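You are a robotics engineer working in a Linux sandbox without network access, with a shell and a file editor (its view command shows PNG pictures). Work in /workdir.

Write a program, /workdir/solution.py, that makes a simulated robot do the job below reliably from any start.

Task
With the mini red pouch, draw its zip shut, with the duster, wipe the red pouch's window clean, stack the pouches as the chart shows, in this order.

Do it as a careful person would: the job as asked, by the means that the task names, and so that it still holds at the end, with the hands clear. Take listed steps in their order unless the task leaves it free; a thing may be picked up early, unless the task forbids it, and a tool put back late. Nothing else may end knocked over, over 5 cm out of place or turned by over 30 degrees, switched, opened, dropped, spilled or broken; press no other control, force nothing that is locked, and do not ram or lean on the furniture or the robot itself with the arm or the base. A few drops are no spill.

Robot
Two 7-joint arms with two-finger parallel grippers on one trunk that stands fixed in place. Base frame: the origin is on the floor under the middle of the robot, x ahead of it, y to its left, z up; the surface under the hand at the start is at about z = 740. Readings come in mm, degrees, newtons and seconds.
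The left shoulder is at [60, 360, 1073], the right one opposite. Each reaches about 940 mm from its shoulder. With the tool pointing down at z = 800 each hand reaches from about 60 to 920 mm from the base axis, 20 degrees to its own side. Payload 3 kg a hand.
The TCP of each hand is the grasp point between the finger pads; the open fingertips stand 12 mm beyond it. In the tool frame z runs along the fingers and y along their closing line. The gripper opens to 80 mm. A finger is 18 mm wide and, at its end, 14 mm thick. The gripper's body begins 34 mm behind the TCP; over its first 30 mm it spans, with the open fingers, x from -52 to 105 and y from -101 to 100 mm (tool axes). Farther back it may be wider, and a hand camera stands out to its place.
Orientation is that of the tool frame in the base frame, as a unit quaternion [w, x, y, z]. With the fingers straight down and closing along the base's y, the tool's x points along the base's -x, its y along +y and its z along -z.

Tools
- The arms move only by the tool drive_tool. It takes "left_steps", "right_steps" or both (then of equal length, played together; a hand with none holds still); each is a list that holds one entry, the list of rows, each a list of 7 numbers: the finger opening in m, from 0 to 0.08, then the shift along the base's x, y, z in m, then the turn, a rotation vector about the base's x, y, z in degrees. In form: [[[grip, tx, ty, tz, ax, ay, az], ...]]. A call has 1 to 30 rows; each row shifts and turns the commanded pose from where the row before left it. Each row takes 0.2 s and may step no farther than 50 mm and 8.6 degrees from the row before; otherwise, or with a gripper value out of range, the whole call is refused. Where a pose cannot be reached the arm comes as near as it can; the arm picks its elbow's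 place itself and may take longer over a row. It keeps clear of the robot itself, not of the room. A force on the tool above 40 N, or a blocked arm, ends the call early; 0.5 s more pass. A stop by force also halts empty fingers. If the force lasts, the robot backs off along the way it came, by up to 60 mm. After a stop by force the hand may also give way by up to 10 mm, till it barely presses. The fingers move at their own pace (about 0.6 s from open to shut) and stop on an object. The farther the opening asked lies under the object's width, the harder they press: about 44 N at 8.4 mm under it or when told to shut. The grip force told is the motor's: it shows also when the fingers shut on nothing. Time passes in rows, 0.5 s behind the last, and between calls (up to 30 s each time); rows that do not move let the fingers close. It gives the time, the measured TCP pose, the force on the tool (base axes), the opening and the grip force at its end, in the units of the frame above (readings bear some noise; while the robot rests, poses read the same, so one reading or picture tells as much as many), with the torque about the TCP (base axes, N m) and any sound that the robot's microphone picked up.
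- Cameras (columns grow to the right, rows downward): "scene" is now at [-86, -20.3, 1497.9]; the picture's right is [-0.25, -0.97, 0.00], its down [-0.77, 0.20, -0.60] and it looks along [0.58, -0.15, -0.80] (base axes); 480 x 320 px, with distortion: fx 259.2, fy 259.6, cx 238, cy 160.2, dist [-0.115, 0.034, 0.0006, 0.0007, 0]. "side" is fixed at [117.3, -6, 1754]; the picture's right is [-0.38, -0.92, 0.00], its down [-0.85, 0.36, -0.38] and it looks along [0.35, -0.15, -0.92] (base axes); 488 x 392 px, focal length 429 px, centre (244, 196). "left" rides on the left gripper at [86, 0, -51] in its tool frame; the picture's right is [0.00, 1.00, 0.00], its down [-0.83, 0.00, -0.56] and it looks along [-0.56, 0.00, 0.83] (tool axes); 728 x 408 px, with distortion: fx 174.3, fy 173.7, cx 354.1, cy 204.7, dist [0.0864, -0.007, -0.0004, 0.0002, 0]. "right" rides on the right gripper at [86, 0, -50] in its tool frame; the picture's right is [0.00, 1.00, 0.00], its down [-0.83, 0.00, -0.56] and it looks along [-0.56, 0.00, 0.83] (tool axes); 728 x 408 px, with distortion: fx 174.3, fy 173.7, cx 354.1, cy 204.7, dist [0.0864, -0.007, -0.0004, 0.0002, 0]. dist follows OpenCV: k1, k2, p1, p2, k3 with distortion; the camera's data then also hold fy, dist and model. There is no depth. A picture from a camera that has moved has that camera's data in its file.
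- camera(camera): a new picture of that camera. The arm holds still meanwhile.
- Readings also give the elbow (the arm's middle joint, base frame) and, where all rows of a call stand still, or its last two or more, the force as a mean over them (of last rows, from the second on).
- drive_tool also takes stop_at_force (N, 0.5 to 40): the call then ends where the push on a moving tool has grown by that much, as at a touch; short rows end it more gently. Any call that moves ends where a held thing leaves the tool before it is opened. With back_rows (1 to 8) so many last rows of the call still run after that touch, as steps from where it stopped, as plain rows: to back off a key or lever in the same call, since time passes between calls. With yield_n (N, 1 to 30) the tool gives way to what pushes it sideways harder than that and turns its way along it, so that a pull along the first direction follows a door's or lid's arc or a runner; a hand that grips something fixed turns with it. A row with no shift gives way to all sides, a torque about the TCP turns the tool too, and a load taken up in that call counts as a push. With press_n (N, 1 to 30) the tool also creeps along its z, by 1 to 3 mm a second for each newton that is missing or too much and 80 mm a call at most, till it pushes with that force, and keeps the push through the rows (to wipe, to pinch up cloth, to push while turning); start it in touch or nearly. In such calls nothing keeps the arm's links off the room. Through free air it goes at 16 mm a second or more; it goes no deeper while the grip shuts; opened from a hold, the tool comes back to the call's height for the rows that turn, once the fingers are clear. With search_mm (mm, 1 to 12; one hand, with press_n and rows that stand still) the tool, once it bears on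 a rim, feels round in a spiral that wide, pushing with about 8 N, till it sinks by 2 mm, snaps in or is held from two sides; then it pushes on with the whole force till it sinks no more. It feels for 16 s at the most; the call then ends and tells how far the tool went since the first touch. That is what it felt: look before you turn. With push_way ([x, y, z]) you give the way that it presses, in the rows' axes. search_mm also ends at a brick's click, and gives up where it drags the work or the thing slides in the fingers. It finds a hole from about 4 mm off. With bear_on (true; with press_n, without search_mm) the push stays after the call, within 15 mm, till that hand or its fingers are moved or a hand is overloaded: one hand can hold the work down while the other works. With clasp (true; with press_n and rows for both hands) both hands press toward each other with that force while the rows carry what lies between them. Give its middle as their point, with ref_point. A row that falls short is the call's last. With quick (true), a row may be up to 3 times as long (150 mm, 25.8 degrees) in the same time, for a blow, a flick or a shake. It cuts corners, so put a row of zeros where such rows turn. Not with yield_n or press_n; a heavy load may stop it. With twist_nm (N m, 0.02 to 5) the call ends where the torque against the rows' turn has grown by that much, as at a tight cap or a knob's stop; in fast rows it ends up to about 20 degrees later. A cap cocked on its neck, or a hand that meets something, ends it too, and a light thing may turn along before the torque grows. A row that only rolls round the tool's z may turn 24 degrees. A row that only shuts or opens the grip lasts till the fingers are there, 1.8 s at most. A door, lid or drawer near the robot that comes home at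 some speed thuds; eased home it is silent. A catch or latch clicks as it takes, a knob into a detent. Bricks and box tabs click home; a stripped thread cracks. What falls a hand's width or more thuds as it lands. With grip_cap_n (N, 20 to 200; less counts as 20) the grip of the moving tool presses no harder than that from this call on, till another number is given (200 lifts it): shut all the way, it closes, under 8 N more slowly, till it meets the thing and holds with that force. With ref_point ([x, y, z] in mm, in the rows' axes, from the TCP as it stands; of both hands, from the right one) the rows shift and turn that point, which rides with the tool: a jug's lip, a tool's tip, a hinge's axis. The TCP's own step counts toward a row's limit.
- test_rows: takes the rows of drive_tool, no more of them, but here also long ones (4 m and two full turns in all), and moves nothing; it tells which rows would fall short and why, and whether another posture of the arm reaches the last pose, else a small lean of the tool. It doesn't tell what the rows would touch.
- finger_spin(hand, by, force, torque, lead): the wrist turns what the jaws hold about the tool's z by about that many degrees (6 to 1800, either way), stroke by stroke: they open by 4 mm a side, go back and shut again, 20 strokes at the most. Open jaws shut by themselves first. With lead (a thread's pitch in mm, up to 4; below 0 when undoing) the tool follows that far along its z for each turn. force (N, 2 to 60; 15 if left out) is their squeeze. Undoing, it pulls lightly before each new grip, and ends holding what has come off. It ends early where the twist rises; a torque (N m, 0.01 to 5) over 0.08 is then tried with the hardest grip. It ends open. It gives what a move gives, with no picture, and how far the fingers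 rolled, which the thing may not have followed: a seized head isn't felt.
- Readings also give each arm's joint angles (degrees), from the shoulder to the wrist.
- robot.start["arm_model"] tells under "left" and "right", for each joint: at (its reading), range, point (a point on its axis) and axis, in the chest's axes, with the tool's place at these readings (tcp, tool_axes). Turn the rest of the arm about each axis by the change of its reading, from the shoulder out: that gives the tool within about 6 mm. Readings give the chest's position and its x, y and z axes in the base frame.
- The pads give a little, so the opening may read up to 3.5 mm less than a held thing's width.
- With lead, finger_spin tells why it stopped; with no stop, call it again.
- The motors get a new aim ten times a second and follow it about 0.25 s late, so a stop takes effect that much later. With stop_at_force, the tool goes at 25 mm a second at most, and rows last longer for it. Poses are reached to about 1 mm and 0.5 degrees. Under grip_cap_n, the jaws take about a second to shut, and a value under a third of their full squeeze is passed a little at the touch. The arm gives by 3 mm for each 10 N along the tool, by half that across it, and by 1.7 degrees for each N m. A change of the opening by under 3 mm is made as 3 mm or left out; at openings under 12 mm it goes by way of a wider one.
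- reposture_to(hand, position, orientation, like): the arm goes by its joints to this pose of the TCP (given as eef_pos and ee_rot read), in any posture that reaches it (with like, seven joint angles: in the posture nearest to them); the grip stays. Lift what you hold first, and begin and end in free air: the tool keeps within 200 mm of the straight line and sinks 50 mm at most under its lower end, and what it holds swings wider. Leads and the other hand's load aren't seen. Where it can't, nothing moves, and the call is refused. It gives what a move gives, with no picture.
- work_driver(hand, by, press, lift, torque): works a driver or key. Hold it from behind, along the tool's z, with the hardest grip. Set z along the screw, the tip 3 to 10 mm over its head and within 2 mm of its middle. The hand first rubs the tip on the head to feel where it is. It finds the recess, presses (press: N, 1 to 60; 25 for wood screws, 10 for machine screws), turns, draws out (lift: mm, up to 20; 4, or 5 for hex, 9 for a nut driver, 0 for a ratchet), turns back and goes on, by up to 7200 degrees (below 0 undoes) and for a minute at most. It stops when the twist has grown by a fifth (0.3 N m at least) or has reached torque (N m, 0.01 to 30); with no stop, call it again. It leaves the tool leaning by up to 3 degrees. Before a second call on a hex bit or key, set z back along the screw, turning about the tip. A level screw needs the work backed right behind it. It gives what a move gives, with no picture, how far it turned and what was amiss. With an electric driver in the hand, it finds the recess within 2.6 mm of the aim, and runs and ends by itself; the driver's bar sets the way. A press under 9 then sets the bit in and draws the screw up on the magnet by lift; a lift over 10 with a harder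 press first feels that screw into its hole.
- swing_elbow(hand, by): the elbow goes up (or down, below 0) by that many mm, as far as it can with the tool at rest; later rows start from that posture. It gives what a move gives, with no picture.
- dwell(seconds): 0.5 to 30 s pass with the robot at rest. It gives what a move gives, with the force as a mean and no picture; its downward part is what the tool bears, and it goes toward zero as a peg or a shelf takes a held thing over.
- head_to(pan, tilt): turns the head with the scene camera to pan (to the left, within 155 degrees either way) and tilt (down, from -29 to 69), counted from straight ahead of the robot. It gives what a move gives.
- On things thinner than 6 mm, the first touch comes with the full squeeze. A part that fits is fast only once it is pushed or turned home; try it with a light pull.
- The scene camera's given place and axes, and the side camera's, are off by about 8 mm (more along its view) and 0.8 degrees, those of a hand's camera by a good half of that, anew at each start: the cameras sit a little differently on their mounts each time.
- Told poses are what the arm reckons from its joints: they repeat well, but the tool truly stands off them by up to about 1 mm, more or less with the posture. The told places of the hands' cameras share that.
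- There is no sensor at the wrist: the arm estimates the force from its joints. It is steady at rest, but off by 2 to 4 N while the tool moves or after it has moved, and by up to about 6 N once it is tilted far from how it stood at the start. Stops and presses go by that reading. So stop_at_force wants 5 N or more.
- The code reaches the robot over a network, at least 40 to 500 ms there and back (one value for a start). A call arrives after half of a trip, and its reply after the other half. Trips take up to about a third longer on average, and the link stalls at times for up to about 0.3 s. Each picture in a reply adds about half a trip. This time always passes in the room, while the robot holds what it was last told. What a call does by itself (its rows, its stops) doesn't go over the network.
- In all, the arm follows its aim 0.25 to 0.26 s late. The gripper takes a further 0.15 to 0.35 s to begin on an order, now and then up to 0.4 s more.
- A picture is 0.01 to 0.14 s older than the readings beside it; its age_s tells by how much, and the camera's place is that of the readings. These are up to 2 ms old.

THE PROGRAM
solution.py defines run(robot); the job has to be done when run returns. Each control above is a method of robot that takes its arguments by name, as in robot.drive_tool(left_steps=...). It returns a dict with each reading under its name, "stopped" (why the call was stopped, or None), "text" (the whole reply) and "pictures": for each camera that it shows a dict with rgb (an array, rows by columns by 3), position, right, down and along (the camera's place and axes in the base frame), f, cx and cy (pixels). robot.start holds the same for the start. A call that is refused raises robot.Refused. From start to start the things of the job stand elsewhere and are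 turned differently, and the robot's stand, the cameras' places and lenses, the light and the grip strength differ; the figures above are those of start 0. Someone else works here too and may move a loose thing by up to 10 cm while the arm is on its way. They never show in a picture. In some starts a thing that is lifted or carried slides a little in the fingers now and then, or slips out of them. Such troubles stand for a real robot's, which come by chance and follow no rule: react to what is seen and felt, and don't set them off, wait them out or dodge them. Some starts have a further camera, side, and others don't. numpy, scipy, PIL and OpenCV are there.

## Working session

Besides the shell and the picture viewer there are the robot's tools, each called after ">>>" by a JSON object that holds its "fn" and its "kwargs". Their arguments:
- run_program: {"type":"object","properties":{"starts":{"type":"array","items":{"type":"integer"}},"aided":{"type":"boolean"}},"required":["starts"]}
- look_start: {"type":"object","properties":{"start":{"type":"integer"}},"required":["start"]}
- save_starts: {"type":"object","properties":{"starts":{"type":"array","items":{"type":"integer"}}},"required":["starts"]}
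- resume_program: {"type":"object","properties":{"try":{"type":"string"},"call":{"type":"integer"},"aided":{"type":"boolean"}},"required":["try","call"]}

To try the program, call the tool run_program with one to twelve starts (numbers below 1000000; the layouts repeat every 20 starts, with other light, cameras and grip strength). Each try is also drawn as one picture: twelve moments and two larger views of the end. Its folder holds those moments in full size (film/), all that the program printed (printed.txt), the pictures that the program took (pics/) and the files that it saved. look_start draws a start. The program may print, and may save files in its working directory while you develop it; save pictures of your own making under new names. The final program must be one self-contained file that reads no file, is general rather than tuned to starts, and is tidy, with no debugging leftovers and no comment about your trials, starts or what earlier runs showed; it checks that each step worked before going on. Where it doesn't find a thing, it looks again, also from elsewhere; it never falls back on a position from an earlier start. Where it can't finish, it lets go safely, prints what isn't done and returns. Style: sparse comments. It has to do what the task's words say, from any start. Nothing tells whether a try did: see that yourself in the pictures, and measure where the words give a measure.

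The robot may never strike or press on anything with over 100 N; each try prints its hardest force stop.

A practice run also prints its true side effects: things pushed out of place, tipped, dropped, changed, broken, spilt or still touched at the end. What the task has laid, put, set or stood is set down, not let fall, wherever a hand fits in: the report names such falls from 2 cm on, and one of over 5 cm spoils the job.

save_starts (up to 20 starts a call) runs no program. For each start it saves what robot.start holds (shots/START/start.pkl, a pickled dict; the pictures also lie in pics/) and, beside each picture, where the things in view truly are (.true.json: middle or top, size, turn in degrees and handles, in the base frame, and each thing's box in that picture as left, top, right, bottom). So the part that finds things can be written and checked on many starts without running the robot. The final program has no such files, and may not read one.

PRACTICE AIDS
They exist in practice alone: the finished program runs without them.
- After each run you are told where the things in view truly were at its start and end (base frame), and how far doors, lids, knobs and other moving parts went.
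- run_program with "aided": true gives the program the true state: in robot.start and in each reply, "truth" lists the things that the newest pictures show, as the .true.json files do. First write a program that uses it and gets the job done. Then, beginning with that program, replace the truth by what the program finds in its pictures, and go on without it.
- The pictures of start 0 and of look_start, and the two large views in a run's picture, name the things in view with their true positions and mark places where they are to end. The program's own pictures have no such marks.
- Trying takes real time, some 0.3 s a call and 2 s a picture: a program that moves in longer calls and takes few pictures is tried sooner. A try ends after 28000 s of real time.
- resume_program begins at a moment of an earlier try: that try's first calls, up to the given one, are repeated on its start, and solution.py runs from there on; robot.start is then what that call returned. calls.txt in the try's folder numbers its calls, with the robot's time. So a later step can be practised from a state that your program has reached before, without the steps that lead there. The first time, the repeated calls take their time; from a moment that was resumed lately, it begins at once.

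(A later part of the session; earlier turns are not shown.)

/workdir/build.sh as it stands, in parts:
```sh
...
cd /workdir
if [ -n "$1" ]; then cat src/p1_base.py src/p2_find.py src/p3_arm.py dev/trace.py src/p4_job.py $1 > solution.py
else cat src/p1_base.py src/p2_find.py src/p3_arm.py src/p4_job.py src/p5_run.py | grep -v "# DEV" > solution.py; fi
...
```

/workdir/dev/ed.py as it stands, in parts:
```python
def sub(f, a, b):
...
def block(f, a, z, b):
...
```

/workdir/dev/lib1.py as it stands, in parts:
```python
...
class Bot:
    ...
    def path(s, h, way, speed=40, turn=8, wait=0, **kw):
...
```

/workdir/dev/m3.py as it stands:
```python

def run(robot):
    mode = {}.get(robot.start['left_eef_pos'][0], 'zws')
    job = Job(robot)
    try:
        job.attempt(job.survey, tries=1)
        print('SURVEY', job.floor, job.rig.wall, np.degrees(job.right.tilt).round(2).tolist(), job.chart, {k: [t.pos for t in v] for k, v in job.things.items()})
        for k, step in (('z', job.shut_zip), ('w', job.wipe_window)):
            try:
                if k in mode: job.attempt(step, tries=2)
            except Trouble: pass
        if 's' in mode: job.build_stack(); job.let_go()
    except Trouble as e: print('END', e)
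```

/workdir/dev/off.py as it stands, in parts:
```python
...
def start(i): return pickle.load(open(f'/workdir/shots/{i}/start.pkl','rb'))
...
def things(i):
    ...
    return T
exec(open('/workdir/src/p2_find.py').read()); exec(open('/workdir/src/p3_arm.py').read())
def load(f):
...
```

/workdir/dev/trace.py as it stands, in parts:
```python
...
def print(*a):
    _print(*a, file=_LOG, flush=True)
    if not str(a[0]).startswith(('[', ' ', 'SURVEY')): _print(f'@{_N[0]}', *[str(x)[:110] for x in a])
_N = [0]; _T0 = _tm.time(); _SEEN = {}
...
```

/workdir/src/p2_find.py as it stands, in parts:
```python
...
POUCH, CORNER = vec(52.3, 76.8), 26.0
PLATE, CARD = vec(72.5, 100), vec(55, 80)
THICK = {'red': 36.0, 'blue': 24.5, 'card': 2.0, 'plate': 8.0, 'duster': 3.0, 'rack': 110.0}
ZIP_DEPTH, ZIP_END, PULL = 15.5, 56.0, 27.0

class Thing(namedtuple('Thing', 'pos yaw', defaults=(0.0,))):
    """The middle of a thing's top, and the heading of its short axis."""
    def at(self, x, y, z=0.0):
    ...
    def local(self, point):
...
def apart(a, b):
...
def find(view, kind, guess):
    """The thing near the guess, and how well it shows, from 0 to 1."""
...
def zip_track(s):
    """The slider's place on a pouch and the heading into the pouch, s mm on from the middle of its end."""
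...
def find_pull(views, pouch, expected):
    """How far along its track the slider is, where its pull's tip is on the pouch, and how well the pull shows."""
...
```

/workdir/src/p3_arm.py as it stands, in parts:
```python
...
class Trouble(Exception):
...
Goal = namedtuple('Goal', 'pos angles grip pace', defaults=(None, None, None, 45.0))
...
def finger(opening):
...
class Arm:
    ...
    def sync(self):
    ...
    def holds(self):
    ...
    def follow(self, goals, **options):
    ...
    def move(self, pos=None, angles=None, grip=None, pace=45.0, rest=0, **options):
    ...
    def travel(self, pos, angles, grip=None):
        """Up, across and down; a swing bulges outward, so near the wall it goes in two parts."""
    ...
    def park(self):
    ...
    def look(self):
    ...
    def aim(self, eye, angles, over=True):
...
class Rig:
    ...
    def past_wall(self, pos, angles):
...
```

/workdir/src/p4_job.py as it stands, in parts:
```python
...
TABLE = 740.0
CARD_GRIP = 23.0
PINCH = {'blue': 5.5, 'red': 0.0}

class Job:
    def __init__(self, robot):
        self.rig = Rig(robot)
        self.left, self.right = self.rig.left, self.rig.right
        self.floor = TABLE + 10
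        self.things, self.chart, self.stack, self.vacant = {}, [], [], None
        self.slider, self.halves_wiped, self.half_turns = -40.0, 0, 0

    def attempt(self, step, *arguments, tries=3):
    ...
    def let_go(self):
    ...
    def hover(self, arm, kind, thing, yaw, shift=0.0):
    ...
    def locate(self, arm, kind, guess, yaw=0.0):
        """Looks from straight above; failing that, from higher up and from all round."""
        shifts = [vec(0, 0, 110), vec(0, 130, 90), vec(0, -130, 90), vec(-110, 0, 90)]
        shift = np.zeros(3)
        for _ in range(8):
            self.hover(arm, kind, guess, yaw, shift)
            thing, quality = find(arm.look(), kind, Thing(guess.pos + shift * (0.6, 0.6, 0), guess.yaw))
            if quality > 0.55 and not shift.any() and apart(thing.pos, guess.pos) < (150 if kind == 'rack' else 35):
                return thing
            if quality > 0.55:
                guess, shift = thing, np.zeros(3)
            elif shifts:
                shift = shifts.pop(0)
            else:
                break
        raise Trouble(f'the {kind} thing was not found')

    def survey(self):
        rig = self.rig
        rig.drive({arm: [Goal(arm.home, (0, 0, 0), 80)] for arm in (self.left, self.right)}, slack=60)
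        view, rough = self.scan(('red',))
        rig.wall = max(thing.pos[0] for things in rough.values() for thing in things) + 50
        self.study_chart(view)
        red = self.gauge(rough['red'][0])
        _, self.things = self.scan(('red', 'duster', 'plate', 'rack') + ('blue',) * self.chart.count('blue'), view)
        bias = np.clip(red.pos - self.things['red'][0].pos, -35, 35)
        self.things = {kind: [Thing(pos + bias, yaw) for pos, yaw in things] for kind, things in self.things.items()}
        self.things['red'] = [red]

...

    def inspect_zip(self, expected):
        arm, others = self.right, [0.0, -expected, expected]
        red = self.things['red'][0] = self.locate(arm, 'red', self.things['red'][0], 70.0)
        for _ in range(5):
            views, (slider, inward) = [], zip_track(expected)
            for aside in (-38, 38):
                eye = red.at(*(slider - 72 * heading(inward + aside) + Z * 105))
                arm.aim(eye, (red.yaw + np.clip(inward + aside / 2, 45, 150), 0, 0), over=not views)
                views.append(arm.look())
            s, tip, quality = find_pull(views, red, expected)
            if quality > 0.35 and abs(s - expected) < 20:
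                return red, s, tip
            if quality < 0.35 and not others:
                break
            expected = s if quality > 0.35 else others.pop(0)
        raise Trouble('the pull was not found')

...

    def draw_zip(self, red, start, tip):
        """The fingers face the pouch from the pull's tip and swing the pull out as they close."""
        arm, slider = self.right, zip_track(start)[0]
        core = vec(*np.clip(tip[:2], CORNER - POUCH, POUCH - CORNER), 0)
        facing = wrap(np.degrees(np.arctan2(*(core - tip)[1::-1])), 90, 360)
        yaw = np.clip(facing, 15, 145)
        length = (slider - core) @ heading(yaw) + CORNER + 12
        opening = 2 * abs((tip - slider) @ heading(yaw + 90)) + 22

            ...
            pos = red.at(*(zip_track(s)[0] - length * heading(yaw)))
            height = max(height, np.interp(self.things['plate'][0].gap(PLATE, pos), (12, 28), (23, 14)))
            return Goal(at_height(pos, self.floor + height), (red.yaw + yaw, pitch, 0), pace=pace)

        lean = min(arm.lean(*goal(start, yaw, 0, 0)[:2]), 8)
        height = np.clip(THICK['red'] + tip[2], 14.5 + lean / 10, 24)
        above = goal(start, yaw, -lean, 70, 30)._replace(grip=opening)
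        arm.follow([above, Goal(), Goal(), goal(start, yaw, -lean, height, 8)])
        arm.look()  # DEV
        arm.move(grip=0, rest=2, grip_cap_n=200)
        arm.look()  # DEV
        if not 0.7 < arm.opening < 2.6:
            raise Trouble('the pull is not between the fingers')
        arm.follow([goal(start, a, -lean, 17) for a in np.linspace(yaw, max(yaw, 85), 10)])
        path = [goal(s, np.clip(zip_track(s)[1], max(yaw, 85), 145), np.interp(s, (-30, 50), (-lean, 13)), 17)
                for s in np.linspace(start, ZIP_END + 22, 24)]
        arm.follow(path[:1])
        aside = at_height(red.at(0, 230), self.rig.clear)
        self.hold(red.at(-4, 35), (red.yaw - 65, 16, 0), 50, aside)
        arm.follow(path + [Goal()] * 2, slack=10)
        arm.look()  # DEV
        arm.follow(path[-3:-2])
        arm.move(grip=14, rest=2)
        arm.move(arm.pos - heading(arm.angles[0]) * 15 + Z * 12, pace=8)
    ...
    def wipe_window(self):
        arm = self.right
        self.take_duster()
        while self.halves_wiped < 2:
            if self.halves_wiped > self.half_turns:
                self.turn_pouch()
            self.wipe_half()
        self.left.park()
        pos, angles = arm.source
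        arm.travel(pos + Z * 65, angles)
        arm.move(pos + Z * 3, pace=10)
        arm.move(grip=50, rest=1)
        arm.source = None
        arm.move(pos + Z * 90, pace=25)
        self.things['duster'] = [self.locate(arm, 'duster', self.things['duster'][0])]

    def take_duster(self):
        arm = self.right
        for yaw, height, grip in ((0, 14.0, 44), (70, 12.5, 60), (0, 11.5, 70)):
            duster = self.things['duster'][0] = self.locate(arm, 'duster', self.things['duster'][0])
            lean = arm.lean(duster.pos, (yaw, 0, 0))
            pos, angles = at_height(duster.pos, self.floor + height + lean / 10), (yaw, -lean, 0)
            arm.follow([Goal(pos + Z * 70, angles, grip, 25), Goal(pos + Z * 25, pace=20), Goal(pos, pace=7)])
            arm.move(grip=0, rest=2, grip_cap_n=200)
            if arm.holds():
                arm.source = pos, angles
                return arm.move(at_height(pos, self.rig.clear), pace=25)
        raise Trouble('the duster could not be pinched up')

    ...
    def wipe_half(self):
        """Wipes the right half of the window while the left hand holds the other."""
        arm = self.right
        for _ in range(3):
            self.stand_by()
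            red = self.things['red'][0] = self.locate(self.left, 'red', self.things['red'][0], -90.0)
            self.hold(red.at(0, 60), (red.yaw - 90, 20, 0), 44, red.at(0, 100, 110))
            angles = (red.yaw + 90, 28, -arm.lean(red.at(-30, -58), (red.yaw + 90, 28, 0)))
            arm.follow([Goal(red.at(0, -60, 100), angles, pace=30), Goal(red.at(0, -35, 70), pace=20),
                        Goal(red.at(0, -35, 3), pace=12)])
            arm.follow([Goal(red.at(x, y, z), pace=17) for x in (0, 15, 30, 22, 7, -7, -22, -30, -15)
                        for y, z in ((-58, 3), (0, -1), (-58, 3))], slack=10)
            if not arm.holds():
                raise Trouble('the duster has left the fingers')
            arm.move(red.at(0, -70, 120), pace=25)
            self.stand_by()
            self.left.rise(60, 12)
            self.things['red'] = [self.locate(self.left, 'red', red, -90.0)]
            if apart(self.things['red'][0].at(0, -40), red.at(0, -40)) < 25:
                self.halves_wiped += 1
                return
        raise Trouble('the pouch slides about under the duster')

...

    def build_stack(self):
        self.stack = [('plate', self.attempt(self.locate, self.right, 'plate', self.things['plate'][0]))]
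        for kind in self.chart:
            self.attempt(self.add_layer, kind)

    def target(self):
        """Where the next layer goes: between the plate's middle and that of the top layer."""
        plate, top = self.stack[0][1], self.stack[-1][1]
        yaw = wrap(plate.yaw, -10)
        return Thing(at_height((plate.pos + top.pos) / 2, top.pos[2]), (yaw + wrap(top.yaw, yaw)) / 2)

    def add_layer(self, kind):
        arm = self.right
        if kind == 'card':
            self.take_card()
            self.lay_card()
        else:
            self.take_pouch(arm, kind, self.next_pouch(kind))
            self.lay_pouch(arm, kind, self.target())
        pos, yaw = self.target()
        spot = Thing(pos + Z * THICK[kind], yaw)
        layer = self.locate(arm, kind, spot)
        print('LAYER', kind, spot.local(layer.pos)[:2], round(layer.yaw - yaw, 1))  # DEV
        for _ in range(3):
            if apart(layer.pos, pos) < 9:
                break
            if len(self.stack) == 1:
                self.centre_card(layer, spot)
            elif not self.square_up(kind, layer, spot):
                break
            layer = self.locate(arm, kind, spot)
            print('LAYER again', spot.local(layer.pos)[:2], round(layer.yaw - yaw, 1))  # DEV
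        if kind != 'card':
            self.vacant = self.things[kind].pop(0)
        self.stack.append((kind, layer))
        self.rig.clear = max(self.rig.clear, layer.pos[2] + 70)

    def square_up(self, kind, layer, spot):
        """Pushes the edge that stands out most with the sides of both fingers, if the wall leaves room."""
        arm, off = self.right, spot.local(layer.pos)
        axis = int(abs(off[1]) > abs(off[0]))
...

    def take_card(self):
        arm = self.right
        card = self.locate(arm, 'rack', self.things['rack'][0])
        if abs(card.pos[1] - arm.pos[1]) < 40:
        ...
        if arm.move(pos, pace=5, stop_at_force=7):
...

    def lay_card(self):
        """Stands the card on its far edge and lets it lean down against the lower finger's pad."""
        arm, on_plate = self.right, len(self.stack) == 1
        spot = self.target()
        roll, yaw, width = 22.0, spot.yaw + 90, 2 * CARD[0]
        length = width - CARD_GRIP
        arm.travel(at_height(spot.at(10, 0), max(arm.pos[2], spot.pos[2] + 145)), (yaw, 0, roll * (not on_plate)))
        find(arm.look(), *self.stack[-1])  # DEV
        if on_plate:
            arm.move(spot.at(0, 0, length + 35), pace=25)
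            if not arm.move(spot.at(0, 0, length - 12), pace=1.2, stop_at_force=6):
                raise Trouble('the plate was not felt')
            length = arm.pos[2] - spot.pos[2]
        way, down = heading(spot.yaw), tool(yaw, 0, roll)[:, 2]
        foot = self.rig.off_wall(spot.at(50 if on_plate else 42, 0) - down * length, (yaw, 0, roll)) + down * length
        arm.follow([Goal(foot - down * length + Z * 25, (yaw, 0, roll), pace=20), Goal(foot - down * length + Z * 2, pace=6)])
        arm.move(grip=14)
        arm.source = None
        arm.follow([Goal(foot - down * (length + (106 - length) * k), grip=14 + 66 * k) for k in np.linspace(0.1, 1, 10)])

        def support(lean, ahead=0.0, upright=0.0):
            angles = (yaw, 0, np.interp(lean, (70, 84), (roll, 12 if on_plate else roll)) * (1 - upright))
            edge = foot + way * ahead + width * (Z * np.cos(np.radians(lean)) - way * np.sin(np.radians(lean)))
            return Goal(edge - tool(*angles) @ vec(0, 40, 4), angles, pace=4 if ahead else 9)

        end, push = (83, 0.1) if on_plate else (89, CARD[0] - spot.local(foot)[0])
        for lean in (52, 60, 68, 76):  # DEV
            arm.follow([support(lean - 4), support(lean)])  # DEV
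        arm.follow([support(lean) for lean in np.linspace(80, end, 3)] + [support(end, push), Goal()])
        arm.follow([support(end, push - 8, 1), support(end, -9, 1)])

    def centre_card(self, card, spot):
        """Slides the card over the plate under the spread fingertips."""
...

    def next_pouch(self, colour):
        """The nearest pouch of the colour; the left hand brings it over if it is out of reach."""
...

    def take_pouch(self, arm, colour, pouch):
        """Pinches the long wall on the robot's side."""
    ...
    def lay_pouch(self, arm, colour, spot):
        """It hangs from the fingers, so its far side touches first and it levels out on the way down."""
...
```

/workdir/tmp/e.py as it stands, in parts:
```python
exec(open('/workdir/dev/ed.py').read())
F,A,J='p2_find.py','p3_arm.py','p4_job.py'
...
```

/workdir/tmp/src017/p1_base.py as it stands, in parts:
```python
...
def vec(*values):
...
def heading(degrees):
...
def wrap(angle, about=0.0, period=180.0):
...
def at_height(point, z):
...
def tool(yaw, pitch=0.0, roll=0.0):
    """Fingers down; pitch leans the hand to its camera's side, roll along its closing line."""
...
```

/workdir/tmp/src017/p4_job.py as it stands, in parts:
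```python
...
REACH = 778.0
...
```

```bash
cd /workdir && cat > tmp/e30.py <<'E'
exec(open('/workdir/dev/ed.py').read())
import re
s=open('/workdir/src/p2_find.py').read()
s=re.sub(r"'pull': \(light < -[0-9.]+\) & \(abs\(r - g\) < 0.4\)","'pull': np.interp(light, (-1.05, -0.7), (1, 0)) * (abs(r - g) < 0.4)",s)
s=s.replace("15.5, 56.0, 27.0","15.5, 60.0, 27.0")
open('/workdir/src/p2_find.py','w').write(s)
block('p4_job.py','    def inspect_zip(','    def draw_zip(','''    def view_pull(self, red, expected):
        arm, views, (slider, inward) = self.right, [], zip_track(expected)
        for aside in (-38, 38):
            eye = red.at(*(slider - 72 * heading(inward + aside) + Z * 105))
            arm.aim(eye, (red.yaw + np.clip(inward + aside / 2, 45, 150), 0, 0), over=not views)
            views.append(arm.look())
        return find_pull(views, red, expected)

    def locate_pull(self, red):
        expected, others = self.slider, [0.0, ZIP_END, -40.0]
        for _ in range(6):
            s, tip, quality = self.view_pull(red, expected)
            if quality > 0.35 and abs(s - expected) < 20:
                return s, tip
            if quality < 0.35 and not others:
                break
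            expected = s if quality > 0.35 else others.pop(0)
        raise Trouble('the pull was not found')

    def shut_zip(self):
        red = self.update(self.right, 'red', 70.0)
        self.slider, tip = self.locate_pull(red)
        if self.slider > ZIP_END - 8:
            return
        self.draw_zip(red, self.slider, tip)
        after = self.update(self.right, 'red', 70.0)
        self.slider, _, quality = self.view_pull(after, ZIP_END)
        # A pull that stands toward the camera hardly shows; then it counts that the pouch was not dragged along.
        stayed = apart(after.at(50, -50), red.at(50, -50)) < 12
        if not (self.slider > ZIP_END - 8 if quality > 0.5 else stayed):
            raise Trouble('the slider is not at its end')

''')
sub('p4_job.py','ZIP_END + 22','ZIP_END + 18')
sub('p4_job.py','''        arm.look()  # DEV
        arm.follow(path[-3:-2])''','''        if not arm.holds():
            raise Trouble('the pull has left the fingers')
        arm.follow(path[-3:-2])''')
sub('p4_job.py','''        arm.look()  # DEV
        arm.move(grip=0, rest=2, grip_cap_n=200)
        arm.look()  # DEV
''','''        arm.move(grip=0, rest=2, grip_cap_n=200)
''')
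sub('p4_job.py','''    def survey(self):''','''    def update(self, arm, kind, yaw=0.0):
        self.things[kind][0] = self.locate(arm, kind, self.things[kind][0], yaw)
        return self.things[kind][0]

    def survey(self):''')
sub('p4_job.py',"self.things['duster'] = [self.locate(arm, 'duster', self.things['duster'][0])]","self.update(arm, 'duster')")
sub('p4_job.py',"duster = self.things['duster'][0] = self.locate(arm, 'duster', self.things['duster'][0])","duster = self.update(arm, 'duster')")
sub('p4_job.py',"red = self.things['red'][0] = self.locate(self.left, 'red', self.things['red'][0], -90.0)","red = self.update(self.left, 'red', -90.0)")
sub('p4_job.py','''            self.things['red'] = [self.locate(self.left, 'red', red, -90.0)]
            if apart(self.things['red'][0].at(0, -40), red.at(0, -40)) < 25:''','''            if apart(self.update(self.left, 'red', -90.0).at(0, -40), red.at(0, -40)) < 25:''')
sub('p4_job.py','''            self.hover(arm, kind, guess, yaw, shift)
''','''            try:
                self.hover(arm, kind, guess, yaw, shift)
            except Trouble:
                if not shift.any():
                    raise
                arm.sync()
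''')
block('p4_job.py','    def build_stack(','    def take_card(','''    def build_stack(self):
        plate = self.attempt(self.update, self.right, 'plate')
        self.stack = [('plate', Thing(plate.pos, wrap(plate.yaw, -10)))]
        for kind in self.chart:
            self.fetched = False
            self.attempt(self.add_layer, kind)

    def target(self, kind=None):
        """Where the next layer goes: between the plate's middle and that of the top layer."""
        plate, top = self.stack[0][1], self.stack[-1][1]
        shift = np.clip((plate.pos - top.pos) / 2, -4, 4) * (1, 1, 0)
        return Thing(top.pos + shift + Z * THICK.get(kind, 0), (plate.yaw + top.yaw) / 2)

    def add_layer(self, kind):
        arm = self.right
        if self.fetched:
            self.hover(arm, kind, self.target(kind), 0.0)
            self.fetched = find(arm.look(), kind, self.target(kind))[1] > 0.5
        if not self.fetched and kind == 'card':
            self.take_card()
            self.fetched = True
            self.lay_card()
        elif not self.fetched:
            self.choose_pouch(kind)
            self.fetched = True
            self.move_pouch(arm, kind, self.target())
        spot = self.target(kind)
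        layer = self.locate(arm, kind, spot)
        print('LAYER', kind, spot.local(layer.pos)[:2], round(layer.yaw - spot.yaw, 1))  # DEV
        for _ in range(3):
            if apart(layer.pos, spot.pos) < 8:
                break
            if len(self.stack) == 1:
                self.centre_card(layer, spot)
            elif not self.square_up(kind, layer, spot):
                break
            layer = self.locate(arm, kind, spot)
            print('LAYER again', spot.local(layer.pos)[:2], round(layer.yaw - spot.yaw, 1))  # DEV
        if apart(layer.pos, spot.pos) > 25:
            raise Trouble(f'the {kind} layer does not lie on the stack')
        if kind != 'card':
            self.vacant = self.things[kind].pop(0)
        self.stack.append((kind, layer))
        self.rig.clear = max(self.rig.clear, layer.pos[2] + 70)

    def square_up(self, kind, layer, spot):
        """Pushes the edge that stands out most with the sides of both fingers, if the wall leaves room."""
        arm, off = self.right, spot.local(layer.pos)
        axis = int(abs(off[1]) > abs(off[0]))
        out = heading(spot.yaw + 90 * axis) * np.sign(off[axis])
        half, yaw = CARD if kind == 'card' else POUCH, wrap(spot.yaw + 90 * axis, 20)
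        angles = (yaw, 15 * (out[0] > 0.5), 0)
        end = spot.pos + out * (half[axis] + 9) - Z * 3
        touch = end + out * (abs(off[axis]) + 40 * abs(np.radians(layer.yaw - spot.yaw)))
        if self.rig.past_wall(touch + out * 4, angles) > 0:
            return False
        arm.travel(touch + out * 10 + Z * 40, angles, 50)
        arm.follow([Goal(touch + out * 10, pace=8), Goal(end, pace=3), Goal(), Goal(end + out * 6, pace=3),
                    Goal(end + out * 6 + Z * 40, pace=15)])
        return True

''')
block('p4_job.py','    def lay_card(','    def centre_card(','''    def lay_card(self):
        """Stands the card on the far rim and lets it lean down on the lower finger."""
        arm, (kind, base), on_plate = self.right, self.stack[-1], len(self.stack) == 1
        arm.travel(at_height(base.at(0, 30), max(arm.pos[2], base.pos[2] + 145)), (base.yaw + 90, 0, 0))
        seen, quality = find(arm.look(), kind, base)
        if quality > 0.5 and apart(seen.pos, base.pos) > 4:
            self.stack = [(name, Thing(layer.pos + seen.pos - base.pos, layer.yaw + seen.yaw - base.yaw))
                          for name, layer in self.stack]
            base = seen
        roll, yaw, way, length = ROLL, base.yaw + 90, heading(base.yaw), 2 * CARD[0] - CARD_GRIP
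        if on_plate:
            arm.move(base.at(0, 0, length + 35), (yaw, 0, 0), pace=25)
            if not arm.move(base.at(0, 0, length - 12), pace=1.2, stop_at_force=6):
                raise Trouble('the plate was not felt')
            length = arm.pos[2] - base.pos[2]
        held, foot = tool(yaw, 0, roll)[:, 2] * length, base.at(FOOT - 6 * on_plate, 0)
        arm.follow([Goal(foot - held + Z * 25, (yaw, 0, roll), pace=20), Goal(foot - held + Z * 2, pace=6)])
        arm.move(grip=80)
        arm.source = None

        def support(lean, ahead=0.0):
            angles = (yaw, 0, np.interp(lean, (roll + 24, 90), (roll, 10)))
            ledge = foot + way * ahead + 106 * (Z * np.cos(np.radians(lean)) - way * np.sin(np.radians(lean)))
            return Goal(ledge - tool(*angles) @ vec(0, 40, -3), angles, pace=6 if ahead else 10)

        end, push = (80, 0.1) if on_plate else (91.5, 49 - FOOT)
        arm.follow([support(lean) for lean in np.linspace(roll + 24, 80, 7)]
                   + [support(min(end, 87), push), support(end, push), Goal(), support(end, -12)])

''')
block('p4_job.py','    def next_pouch(','    def take_pouch(','''    def choose_pouch(self, colour):
        """Puts the nearest pouch of the colour first; the left hand brings it over if it is out of reach."""
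        def far(pouch):
            return apart(pouch.pos - X * 45, self.right.shoulder) > REACH

        pouches = self.things[colour]
        pouches.sort(key=lambda pouch: (far(pouch) and not self.vacant, apart(pouch.pos, self.stack[0][1].pos)))
        self.update(self.right, colour, 90.0)
        if far(pouches[0]) and self.vacant and apart(self.vacant.pos, pouches[0].pos) > 60:
            self.right.park()
            self.update(self.left, colour, -90.0)
            self.move_pouch(self.left, colour, Thing(at_height(self.vacant.pos, self.floor)))
            self.left.park()
            pouches[0] = self.vacant
            self.update(self.right, colour, 90.0)

    def move_pouch(self, arm, colour, spot):
        try:
            self.take_pouch(arm, colour, self.things[colour][0])
            self.lay_pouch(arm, colour, spot)
        except Trouble:
            if arm.source and not arm.holds():
                self.things[colour][0] = Thing(at_height(arm.pos + X * 15, self.floor + THICK[colour]))
            raise

''')
sub('p4_job.py',"self.slider, self.halves_wiped, self.half_turns = -40.0, 0, 0","self.slider, self.halves_wiped, self.half_turns, self.fetched = -40.0, 0, 0, False")
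sub('p4_job.py',"CARD_GRIP = 23.0\n","CARD_GRIP, ROLL, FOOT = 23.0, 30.0, 42.0\n")
E
python tmp/e30.py && cat > src/p5_run.py <<'E'


def run(robot):
    undone = ['shutting the zip', 'wiping the window', 'stacking the pouches']
    job = Job(robot)
    try:
        job.attempt(job.survey)
        for step in (job.shut_zip, job.wipe_window):
            job.attempt(step)
            undone.pop(0)
        job.build_stack()
        undone.pop(0)
    except Trouble:
        print('Not done:', ', '.join(undone))
    finally:
        job.let_go()
E
cat > dev/mk.py <<'E'
# mk.py "zw:0,3" "s ROLL=22:20,21" -> dev/m3.py, which picks the steps and constants by start
import sys,pickle
M={}
for a in sys.argv[1:]:
    m,l=a.split(':')
    for i in l.split(','): M[pickle.load(open(f'/workdir/shots/{i}/start.pkl','rb'))['left_eef_pos'][0]]=m
open('/workdir/dev/m3.py','w').write(f'''
def run(robot):
    mode, *sets = {M}.get(robot.start['left_eef_pos'][0], 'zws').split()
    for s in sets: exec(s, globals())
    job = Job(robot)
    try:
        job.attempt(job.survey)
        print('SURVEY', job.floor, job.rig.wall, np.degrees(job.right.tilt).round(2).tolist(), job.chart, {{k: [t.pos for t in v] for k, v in job.things.items()}})
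        for k, step in (('z', job.shut_zip), ('w', job.wipe_window)):
            try:
                if k in mode: job.attempt(step)
            except Trouble: print('FAILED', k)
        if 's' in mode: job.build_stack(); job.let_go()
    except Trouble as e: print('END', e)
''')
E
sed -i "s/('\[', ' ', 'SURVEY')/('[', ' ', 'SURVEY', 'LAYER')/" dev/trace.py
python dev/mk.py "s ROLL=30 FOOT=42:20,23,29,32" "s ROLL=22 FOOT=42:21,24,28,31" "s ROLL=30 FOOT=38:22,26" "s ROLL=30 FOOT=45:25,27" && ./build.sh dev/m3.py && python dev/mock.py 0 | grep -E 'mock time|Error|line |END|FAILED'
```

```text
mock time 435.99999999999056 pictures 43
```

>>> {"fn": "run_program", "kwargs": {"starts": [20,21,22,23,24,25,26,27,28,29,31,32], "aided": true}}

```text
start 20: the program ran to its end; ended at 330 s after 167 calls; force stops 0; side effects: none; picture: runs/022_start20/film.png
truly, at the start (base frame, mm): mini red pouch middle [367.0, -142.0, 768.0]; duster middle [370.0, -370.0, 751.0], its own corners [[419.0, -422.0, 750.0], [420.0, -317.0, 750.0], [321.0, -318.0, 750.0], [320.0, -422.0, 750.0]], 100% lying open; packing card middle [525.0, -394.0, 804.0], turned 0.0 degrees; packing card middle [525.0, -430.0, 804.0], turned 0.0 degrees; packing card middle [525.0, -466.0, 804.0], turned 0.0 degrees; packing card middle [525.0, -502.0, 804.0], turned 0.0 degrees; mini blue pouch middle [380.0, 128.0, 761.0]; mini blue pouch middle [545.0, 153.0, 761.0]; mini blue pouch middle [545.0, -34.0, 761.0]; white stacking plate middle [540.0, -245.0, 753.0], turned -90.0 degrees; pouch batch board middle [455.0, -140.0, 755.0], turned -90.0 degrees
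truly, at the end (base frame, mm): mini red pouch middle [537.0, -253.0, 852.0]; duster middle [370.0, -370.0, 751.0], its own corners [[419.0, -422.0, 750.0], [420.0, -317.0, 750.0], [321.0, -318.0, 750.0], [320.0, -422.0, 750.0]], 100% lying open; packing card middle [547.0, -253.0, 832.0], turned 86.0 degrees; packing card middle [543.0, -242.0, 782.0], turned 90.0 degrees; packing card middle [542.0, -244.0, 758.0], turned 91.0 degrees; packing card middle [541.0, -253.0, 807.0], turned 88.0 degrees; mini blue pouch middle [546.0, -254.0, 820.0]; mini blue pouch middle [543.0, -250.0, 795.0]; mini blue pouch middle [543.0, -250.0, 771.0]; white stacking plate middle [540.0, -245.0, 753.0], turned -90.0 degrees; door lever middle [722.0, 512.0, 1021.0], turned to -0.0 degrees (shut 0.0, open 40.0); door middle [722.0, 800.0, 999.0], turned to 0.0 degrees (shut 0.0, open 100.0)
truly, parts that move: door lever turns from 0 (shut) to 40 (open) degrees: -0 at the start, -0 to -0 on the way, -0 at the end; door turns from 0 (shut) to 100 (open) degrees: 0 at the start, 0 to 0 on the way, 0 at the end

start 21: the program ran to its end; ended at 326 s after 168 calls; force stops 0; side effects: none; picture: runs/022_start21/film.png
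truly, at the start (base frame, mm): mini red pouch middle [417.0, -92.0, 768.0]; duster middle [420.0, -320.0, 751.0], its own corners [[469.0, -372.0, 750.0], [470.0, -268.0, 750.0], [371.0, -268.0, 750.0], [370.0, -372.0, 750.0]], 100% lying open; packing card middle [575.0, -344.0, 804.0], turned 0.0 degrees; packing card middle [575.0, -380.0, 804.0], turned 0.0 degrees; packing card middle [575.0, -416.0, 804.0], turned 0.0 degrees; packing card middle [575.0, -452.0, 804.0], turned 0.0 degrees; mini blue pouch middle [430.0, 178.0, 761.0]; mini blue pouch middle [595.0, 203.0, 761.0]; mini blue pouch middle [595.0, 16.0, 761.0]; white stacking plate middle [646.0, -189.0, 753.0], turned 94.0 degrees; pouch batch board middle [505.0, -90.0, 755.0], turned -90.0 degrees
truly, at the end (base frame, mm): mini red pouch middle [637.0, -188.0, 854.0]; duster middle [420.0, -320.0, 751.0], its own corners [[469.0, -372.0, 750.0], [470.0, -268.0, 750.0], [371.0, -268.0, 750.0], [370.0, -372.0, 750.0]], 100% lying open; packing card middle [643.0, -185.0, 834.0], turned 93.0 degrees; packing card middle [645.0, -185.0, 783.0], turned 94.0 degrees; packing card middle [648.0, -187.0, 758.0], turned 93.0 degrees; packing card middle [643.0, -179.0, 808.0], turned 94.0 degrees; mini blue pouch middle [641.0, -185.0, 821.0]; mini blue pouch middle [644.0, -179.0, 796.0]; mini blue pouch middle [649.0, -188.0, 771.0]; white stacking plate middle [646.0, -189.0, 753.0], turned 94.0 degrees; door lever middle [772.0, 561.0, 1021.0], turned to -0.0 degrees (shut 0.0, open 40.0); door middle [772.0, 850.0, 999.0], turned to 0.0 degrees (shut 0.0, open 100.0)
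truly, parts that move: door lever turns from 0 (shut) to 40 (open) degrees: -0 at the start, -0 to -0 on the way, -0 at the end; door turns from 0 (shut) to 100 (open) degrees: 0 at the start, 0 to 0 on the way, 0 at the end

start 22: the program ran to its end; ended at 354 s after 181 calls; force stops 0; side effects: none; picture: runs/022_start22/film.png
truly, at the start (base frame, mm): mini red pouch middle [517.0, -142.0, 768.0]; duster middle [520.0, -370.0, 751.0], its own corners [[569.0, -422.0, 750.0], [570.0, -317.0, 750.0], [471.0, -318.0, 750.0], [470.0, -422.0, 750.0]], 100% lying open; packing card middle [675.0, -393.0, 804.0], turned 0.0 degrees; packing card middle [675.0, -429.0, 804.0], turned 0.0 degrees; packing card middle [675.0, -465.0, 804.0], turned 0.0 degrees; packing card middle [675.0, -501.0, 804.0], turned 0.0 degrees; mini blue pouch middle [530.0, 128.0, 761.0]; mini blue pouch middle [695.0, 153.0, 761.0]; mini blue pouch middle [695.0, -34.0, 761.0]; white stacking plate middle [690.0, -245.0, 753.0], turned -90.0 degrees; pouch batch board middle [605.0, -140.0, 755.0], turned -90.0 degrees
truly, at the end (base frame, mm): mini red pouch middle [687.0, -250.0, 855.0]; duster middle [520.0, -370.0, 751.0], its own corners [[569.0, -422.0, 750.0], [570.0, -317.0, 750.0], [471.0, -318.0, 750.0], [470.0, -422.0, 750.0]], 100% lying open; packing card middle [691.0, -250.0, 834.0], turned 89.0 degrees; packing card middle [698.0, -246.0, 783.0], turned 88.0 degrees; packing card middle [689.0, -245.0, 758.0], turned 90.0 degrees; packing card middle [694.0, -247.0, 809.0], turned 90.0 degrees; mini blue pouch middle [690.0, -249.0, 822.0]; mini blue pouch middle [694.0, -248.0, 796.0]; mini blue pouch middle [692.0, -248.0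, 771.0]; white stacking plate middle [690.0, -245.0, 753.0], turned -90.0 degrees
truly, parts that move: door lever turns from 0 (shut) to 40 (open) degrees: -0 at the start, -0 to -0 on the way, -0 at the end

start 23: the program ran to its end; ended at 302 s after 159 calls; force stops 0; side effects: none; picture: runs/022_start23/film.png
truly, at the start (base frame, mm): mini red pouch middle [417.0, -192.0, 768.0]; duster middle [420.0, -420.0, 751.0], its own corners [[469.0, -472.0, 750.0], [470.0, -367.0, 750.0], [371.0, -368.0, 750.0], [370.0, -472.0, 750.0]], 100% lying open; packing card middle [575.0, -444.0, 804.0], turned 0.0 degrees; packing card middle [575.0, -480.0, 804.0], turned 0.0 degrees; packing card middle [575.0, -516.0, 804.0], turned 0.0 degrees; packing card middle [575.0, -552.0, 804.0], turned 0.0 degrees; mini blue pouch middle [430.0, 78.0, 761.0]; mini blue pouch middle [595.0, 103.0, 761.0]; mini blue pouch middle [595.0, -84.0, 761.0]; white stacking plate middle [602.0, -316.0, 753.0], turned -164.0 degrees; pouch batch board middle [505.0, -190.0, 755.0], turned -90.0 degrees
truly, at the end (base frame, mm): mini red pouch middle [596.0, -312.0, 853.0]; duster middle [420.0, -420.0, 751.0], its own corners [[469.0, -472.0, 750.0], [470.0, -367.0, 750.0], [371.0, -368.0, 750.0], [370.0, -472.0, 750.0]], 100% lying open; packing card middle [600.0, -316.0, 833.0], turned 16.0 degrees; packing card middle [602.0, -318.0, 807.0], turned 15.0 degrees; packing card middle [604.0, -316.0, 758.0], turned 16.0 degrees; packing card middle [605.0, -318.0, 782.0], turned 16.0 degrees; mini blue pouch middle [598.0, -317.0, 821.0]; mini blue pouch middle [599.0, -315.0, 795.0]; mini blue pouch middle [603.0, -320.0, 771.0]; white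 stacking plate middle [602.0, -316.0, 753.0], turned -164.0 degrees; door lever middle [772.0, 462.0, 1021.0], turned to -0.0 degrees (shut 0.0, open 40.0); door middle [772.0, 750.0, 999.0], turned to 0.0 degrees (shut 0.0, open 100.0)
truly, parts that move: door turns from 0 (shut) to 100 (open) degrees: 0 at the start, 0 to 0 on the way, 0 at the end; door lever turns from 0 (shut) to 40 (open) degrees: -0 at the start, -0 to -0 on the way, -0 at the end

start 24: the program ran to its end; ended at 353 s after 172 calls; force stops 0; side effects: none; picture: runs/022_start24/film.png
truly, at the start (base frame, mm): mini red pouch middle [567.0, -92.0, 768.0]; duster middle [570.0, -320.0, 751.0], its own corners [[619.0, -372.0, 750.0], [620.0, -268.0, 750.0], [521.0, -268.0, 750.0], [520.0, -372.0, 750.0]], 100% lying open; packing card middle [725.0, -344.0, 804.0], turned 0.0 degrees; packing card middle [725.0, -380.0, 804.0], turned 0.0 degrees; packing card middle [725.0, -416.0, 804.0], turned 0.0 degrees; packing card middle [725.0, -452.0, 804.0], turned 0.0 degrees; mini blue pouch middle [580.0, 178.0, 761.0]; mini blue pouch middle [745.0, 203.0, 761.0]; mini blue pouch middle [745.0, 16.0, 761.0]; white stacking plate middle [740.0, -195.0, 753.0], turned -90.0 degrees; pouch batch board middle [655.0, -90.0, 755.0], turned -90.0 degrees
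truly, at the end (base frame, mm): mini red pouch middle [732.0, -199.0, 854.0]; duster middle [570.0, -320.0, 751.0], its own corners [[619.0, -372.0, 750.0], [620.0, -268.0, 750.0], [521.0, -268.0, 750.0], [520.0, -372.0, 750.0]], 100% lying open; packing card middle [737.0, -193.0, 834.0], turned 88.0 degrees; packing card middle [751.0, -199.0, 783.0], turned 95.0 degrees; packing card middle [741.0, -196.0, 758.0], turned 91.0 degrees; packing card middle [754.0, -196.0, 809.0], turned 95.0 degrees; mini blue pouch middle [737.0, -197.0, 822.0]; mini blue pouch middle [753.0, -203.0, 798.0]; mini blue pouch middle [753.0, -202.0, 771.0]; white stacking plate middle [740.0, -195.0, 753.0], turned -90.0 degrees
truly, parts that move: door lever turns from 0 (shut) to 40 (open) degrees: -0 at the start, -0 to -0 on the way, -0 at the end

start 25: the program ran to its end; ended at 390 s after 182 calls; force stops 0; side effects: none; picture: runs/022_start25/film.png
truly, at the start (base frame, mm): mini red pouch middle [467.0, -42.0, 768.0]; duster middle [470.0, -270.0, 751.0], its own corners [[519.0, -322.0, 750.0], [520.0, -218.0, 750.0], [421.0, -218.0, 750.0], [420.0, -322.0, 750.0]], 100% lying open; packing card middle [625.0, -294.0, 804.0], turned 0.0 degrees; packing card middle [625.0, -330.0, 804.0], turned 0.0 degrees; packing card middle [625.0, -366.0, 804.0], turned 0.0 degrees; packing card middle [625.0, -402.0, 804.0], turned 0.0 degrees; mini blue pouch middle [480.0, 228.0, 761.0]; mini blue pouch middle [645.0, 253.0, 761.0]; mini blue pouch middle [645.0, 66.0, 761.0]; white stacking plate middle [640.0, -145.0, 753.0], turned -90.0 degrees; pouch batch board middle [555.0, -40.0, 755.0], turned -90.0 degrees
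truly, at the end (base frame, mm): mini red pouch middle [634.0, -147.0, 854.0]; duster middle [470.0, -270.0, 751.0], its own corners [[519.0, -322.0, 750.0], [520.0, -218.0, 750.0], [421.0, -218.0, 750.0], [420.0, -322.0, 750.0]], 100% lying open; packing card middle [638.0, -145.0, 834.0], turned 89.0 degrees; packing card middle [640.0, -144.0, 783.0], turned 90.0 degrees; packing card middle [641.0, -145.0, 758.0], turned 90.0 degrees; packing card middle [638.0, -147.0, 808.0], turned 89.0 degrees; mini blue pouch middle [637.0, -146.0, 821.0]; mini blue pouch middle [638.0, -151.0, 796.0]; mini blue pouch middle [644.0, -147.0, 771.0]; white stacking plate middle [640.0, -145.0, 753.0], turned -90.0 degrees; door lever middle [822.0, 611.0, 1021.0], turned to -0.0 degrees (shut 0.0, open 40.0)
truly, parts that move: door lever turns from 0 (shut) to 40 (open) degrees: -0 at the start, -0 to -0 on the way, -0 at the end

start 26: the program ran to its end; ended at 359 s after 189 calls; force stops 0; side effects: none; picture: runs/022_start26/film.png
truly, at the start (base frame, mm): mini red pouch middle [467.0, -42.0, 768.0]; duster middle [470.0, -270.0, 751.0], its own corners [[519.0, -322.0, 750.0], [520.0, -218.0, 750.0], [421.0, -218.0, 750.0], [420.0, -322.0, 750.0]], 100% lying open; packing card middle [625.0, -294.0, 804.0], turned 0.0 degrees; packing card middle [625.0, -330.0, 804.0], turned 0.0 degrees; packing card middle [625.0, -366.0, 804.0], turned 0.0 degrees; packing card middle [625.0, -402.0, 804.0], turned 0.0 degrees; mini blue pouch middle [480.0, 228.0, 761.0]; mini blue pouch middle [645.0, 253.0, 761.0]; mini blue pouch middle [645.0, 66.0, 761.0]; white stacking plate middle [668.0, -141.0, 753.0], turned -102.0 degrees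; pouch batch board middle [555.0, -40.0, 755.0], turned -90.0 degrees
truly, at the end (base frame, mm): mini red pouch middle [665.0, -148.0, 854.0]; duster middle [470.0, -270.0, 751.0], its own corners [[519.0, -322.0, 750.0], [520.0, -218.0, 750.0], [421.0, -218.0, 750.0], [420.0, -322.0, 750.0]], 100% lying open; packing card middle [666.0, -147.0, 834.0], turned 77.0 degrees; packing card middle [672.0, -147.0, 808.0], turned 75.0 degrees; packing card middle [668.0, -141.0, 758.0], turned 81.0 degrees; packing card middle [683.0, -148.0, 781.0], turned 86.0 degrees; mini blue pouch middle [665.0, -146.0, 821.0]; mini blue pouch middle [667.0, -147.0, 795.0]; mini blue pouch middle [683.0, -155.0, 770.0]; white stacking plate middle [668.0, -141.0, 753.0], turned -102.0 degrees; door lever middle [822.0, 611.0, 1021.0], turned to -0.0 degrees (shut 0.0, open 40.0)
truly, parts that move: door lever turns from 0 (shut) to 40 (open) degrees: -0 at the start, -0 to -0 on the way, -0 at the end

start 27: the program ran to its end; ended at 357 s after 169 calls; force stops 0; side effects: none; picture: runs/022_start27/film.png
truly, at the start (base frame, mm): mini red pouch middle [467.0, -142.0, 768.0]; duster middle [470.0, -370.0, 751.0], its own corners [[519.0, -422.0, 750.0], [520.0, -317.0, 750.0], [421.0, -318.0, 750.0], [420.0, -422.0, 750.0]], 100% lying open; packing card middle [625.0, -393.0, 804.0], turned 0.0 degrees; packing card middle [625.0, -429.0, 804.0], turned 0.0 degrees; packing card middle [625.0, -465.0, 804.0], turned 0.0 degrees; packing card middle [625.0, -501.0, 804.0], turned 0.0 degrees; mini blue pouch middle [480.0, 128.0, 761.0]; mini blue pouch middle [645.0, 153.0, 761.0]; mini blue pouch middle [645.0, -34.0, 761.0];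 white stacking plate middle [628.0, -239.0, 753.0], turned -80.0 degrees; pouch batch board middle [555.0, -140.0, 755.0], turned -90.0 degrees
truly, at the end (base frame, mm): mini red pouch middle [625.0, -240.0, 854.0]; duster middle [470.0, -370.0, 751.0], its own corners [[519.0, -422.0, 750.0], [520.0, -317.0, 750.0], [421.0, -318.0, 750.0], [420.0, -422.0, 750.0]], 100% lying open; packing card middle [628.0, -238.0, 834.0], turned 100.0 degrees; packing card middle [630.0, -237.0, 808.0], turned 101.0 degrees; packing card middle [624.0, -238.0, 758.0], turned 99.0 degrees; packing card middle [635.0, -237.0, 783.0], turned 100.0 degrees; mini blue pouch middle [628.0, -239.0, 822.0]; mini blue pouch middle [632.0, -238.0, 796.0]; mini blue pouch middle [636.0, -242.0, 771.0]; white stacking plate middle [628.0, -239.0, 753.0], turned -80.0 degrees; door lever middle [822.0, 512.0, 1021.0], turned to -0.0 degrees (shut 0.0, open 40.0)
truly, parts that move: door lever turns from 0 (shut) to 40 (open) degrees: -0 at the start, -0 to -0 on the way, -0 at the end

start 28: the program ran to its end; ended at 345 s after 176 calls; force stops 0; side effects: none; picture: runs/022_start28/film.png
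truly, at the start (base frame, mm): mini red pouch middle [367.0, -92.0, 768.0]; duster middle [370.0, -320.0, 751.0], its own corners [[419.0, -372.0, 750.0], [420.0, -267.0, 750.0], [321.0, -268.0, 750.0], [320.0, -372.0, 750.0]], 100% lying open; packing card middle [525.0, -344.0, 804.0], turned 0.0 degrees; packing card middle [525.0, -380.0, 804.0], turned 0.0 degrees; packing card middle [525.0, -416.0, 804.0], turned 0.0 degrees; packing card middle [525.0, -452.0, 804.0], turned 0.0 degrees; mini blue pouch middle [380.0, 178.0, 761.0]; mini blue pouch middle [545.0, 203.0, 761.0]; mini blue pouch middle [545.0, 16.0, 761.0]; white stacking plate middle [556.0, -199.0, 753.0], turned 45.0 degrees; pouch batch board middle [455.0, -90.0, 755.0], turned -90.0 degrees
truly, at the end (base frame, mm): mini red pouch middle [553.0, -198.0, 853.0]; duster middle [370.0, -320.0, 751.0], its own corners [[419.0, -372.0, 750.0], [420.0, -267.0, 750.0], [321.0, -268.0, 750.0], [320.0, -372.0, 750.0]], 100% lying open; packing card middle [558.0, -199.0, 833.0], turned 44.0 degrees; packing card middle [560.0, -201.0, 807.0], turned 43.0 degrees; packing card middle [563.0, -204.0, 758.0], turned 45.0 degrees; packing card middle [562.0, -204.0, 781.0], turned 47.0 degrees; mini blue pouch middle [557.0, -199.0, 820.0]; mini blue pouch middle [555.0, -199.0, 795.0]; mini blue pouch middle [560.0, -207.0, 771.0]; white stacking plate middle [556.0, -199.0, 753.0], turned 45.0 degrees; door lever middle [722.0, 562.0, 1021.0], turned to -0.0 degrees (shut 0.0, open 40.0); door middle [722.0, 850.0, 999.0], turned to 0.0 degrees (shut 0.0, open 100.0)
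truly, parts that move: door lever turns from 0 (shut) to 40 (open) degrees: -0 at the start, -0 to -0 on the way, -0 at the end; door turns from 0 (shut) to 100 (open) degrees: 0 at the start, 0 to 0 on the way, 0 at the end
@133 add_layer: no card is between the fingers

start 29: the program ran to its end; ended at 381 s after 174 calls; force stops 0; side effects: none; picture: runs/022_start29/film.png
truly, at the start (base frame, mm): mini red pouch middle [567.0, -42.0, 768.0]; duster middle [570.0, -270.0, 751.0], its own corners [[619.0, -322.0, 750.0], [620.0, -217.0, 750.0], [521.0, -218.0, 750.0], [520.0, -322.0, 750.0]], 100% lying open; packing card middle [725.0, -293.0, 804.0], turned 0.0 degrees; packing card middle [725.0, -329.0, 804.0], turned 0.0 degrees; packing card middle [725.0, -365.0, 804.0], turned 0.0 degrees; packing card middle [725.0, -401.0, 804.0], turned 0.0 degrees; mini blue pouch middle [580.0, 228.0, 761.0]; mini blue pouch middle [745.0, 253.0, 761.0]; mini blue pouch middle [745.0, 66.0, 761.0]; white stacking plate middle [740.0, -145.0, 753.0], turned -90.0 degrees; pouch batch board middle [655.0, -40.0, 755.0], turned -90.0 degrees
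truly, at the end (base frame, mm): mini red pouch middle [736.0, -151.0, 854.0]; duster middle [570.0, -270.0, 751.0], its own corners [[619.0, -322.0, 750.0], [620.0, -217.0, 750.0], [521.0, -218.0, 750.0], [520.0, -322.0, 750.0]], 100% lying open; packing card middle [740.0, -147.0, 834.0], turned 88.0 degrees; packing card middle [746.0, -142.0, 783.0], turned 87.0 degrees; packing card middle [744.0, -146.0, 758.0], turned 89.0 degrees; packing card middle [745.0, -148.0, 809.0], turned 88.0 degrees; mini blue pouch middle [739.0, -149.0, 821.0]; mini blue pouch middle [741.0, -145.0, 796.0]; mini blue pouch middle [746.0, -147.0, 771.0]; white stacking plate middle [740.0, -145.0, 753.0], turned -90.0 degrees
truly, parts that move: door lever turns from 0 (shut) to 40 (open) degrees: -0 at the start, -0 to -0 on the way, -0 at the end

start 31: the program ran to its end; ended at 313 s after 166 calls; force stops 0; side effects: none; picture: runs/022_start31/film.png
truly, at the start (base frame, mm): mini red pouch middle [517.0, -192.0, 768.0]; duster middle [520.0, -420.0, 751.0], its own corners [[569.0, -472.0, 750.0], [570.0, -367.0, 750.0], [471.0, -368.0, 750.0], [470.0, -472.0, 750.0]], 100% lying open; packing card middle [675.0, -443.0, 804.0], turned 0.0 degrees; packing card middle [675.0, -479.0, 804.0], turned 0.0 degrees; packing card middle [675.0, -515.0, 804.0], turned 0.0 degrees; packing card middle [675.0, -551.0, 804.0], turned 0.0 degrees; mini blue pouch middle [530.0, 78.0, 761.0]; mini blue pouch middle [695.0, 103.0, 761.0]; mini blue pouch middle [695.0, -84.0, 761.0]; white stacking plate middle [690.0, -295.0, 753.0], turned -90.0 degrees; pouch batch board middle [605.0, -190.0, 755.0], turned -90.0 degrees
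truly, at the end (base frame, mm): mini red pouch middle [687.0, -295.0, 853.0]; duster middle [520.0, -420.0, 751.0], its own corners [[569.0, -472.0, 750.0], [570.0, -367.0, 750.0], [471.0, -368.0, 750.0], [470.0, -472.0, 750.0]], 100% lying open; packing card middle [689.0, -292.0, 833.0], turned 90.0 degrees; packing card middle [690.0, -293.0, 808.0], turned 89.0 degrees; packing card middle [690.0, -294.0, 758.0], turned 90.0 degrees; packing card middle [692.0, -295.0, 783.0], turned 90.0 degrees; mini blue pouch middle [689.0, -295.0, 821.0]; mini blue pouch middle [689.0, -297.0, 796.0]; mini blue pouch middle [693.0, -296.0, 771.0]; white stacking plate middle [690.0, -295.0, 753.0], turned -90.0 degrees
truly, parts that move: door lever turns from 0 (shut) to 40 (open) degrees: -0 at the start, -0 to -0 on the way, -0 at the end

start 32: the program ran to its end; ended at 358 s after 172 calls; force stops 0; side effects: none; picture: runs/022_start32/film.png
truly, at the start (base frame, mm): mini red pouch middle [467.0, -142.0, 768.0]; duster middle [470.0, -370.0, 751.0], its own corners [[519.0, -422.0, 750.0], [520.0, -318.0, 750.0], [421.0, -318.0, 750.0], [420.0, -422.0, 750.0]], 100% lying open; packing card middle [625.0, -394.0, 804.0], turned 0.0 degrees; packing card middle [625.0, -430.0, 804.0], turned 0.0 degrees; packing card middle [625.0, -466.0, 804.0], turned 0.0 degrees; packing card middle [625.0, -502.0, 804.0], turned 0.0 degrees; mini blue pouch middle [480.0, 128.0, 761.0]; mini blue pouch middle [645.0, 153.0, 761.0]; mini blue pouch middle [645.0, -34.0, 761.0]; white stacking plate middle [680.0, -268.0, 753.0], turned 92.0 degrees; pouch batch board middle [555.0, -140.0, 755.0], turned -90.0 degrees
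truly, at the end (base frame, mm): mini red pouch middle [675.0, -268.0, 854.0]; duster middle [470.0, -370.0, 751.0], its own corners [[519.0, -422.0, 750.0], [520.0, -318.0, 750.0], [421.0, -318.0, 750.0], [420.0, -422.0, 750.0]], 100% lying open; packing card middle [677.0, -266.0, 834.0], turned 92.0 degrees; packing card middle [685.0, -265.0, 783.0], turned 91.0 degrees; packing card middle [679.0, -266.0, 758.0], turned 93.0 degrees; packing card middle [682.0, -267.0, 809.0], turned 92.0 degrees; mini blue pouch middle [677.0, -267.0, 822.0]; mini blue pouch middle [680.0, -267.0, 796.0]; mini blue pouch middle [683.0, -269.0, 771.0]; white stacking plate middle [680.0, -268.0, 753.0], turned 93.0 degrees; door lever middle [822.0, 511.0, 1021.0], turned to -0.0 degrees (shut 0.0, open 40.0)
truly, parts that move: door lever turns from 0 (shut) to 40 (open) degrees: -0 at the start, -0 to -0 on the way, -0 at the end
```

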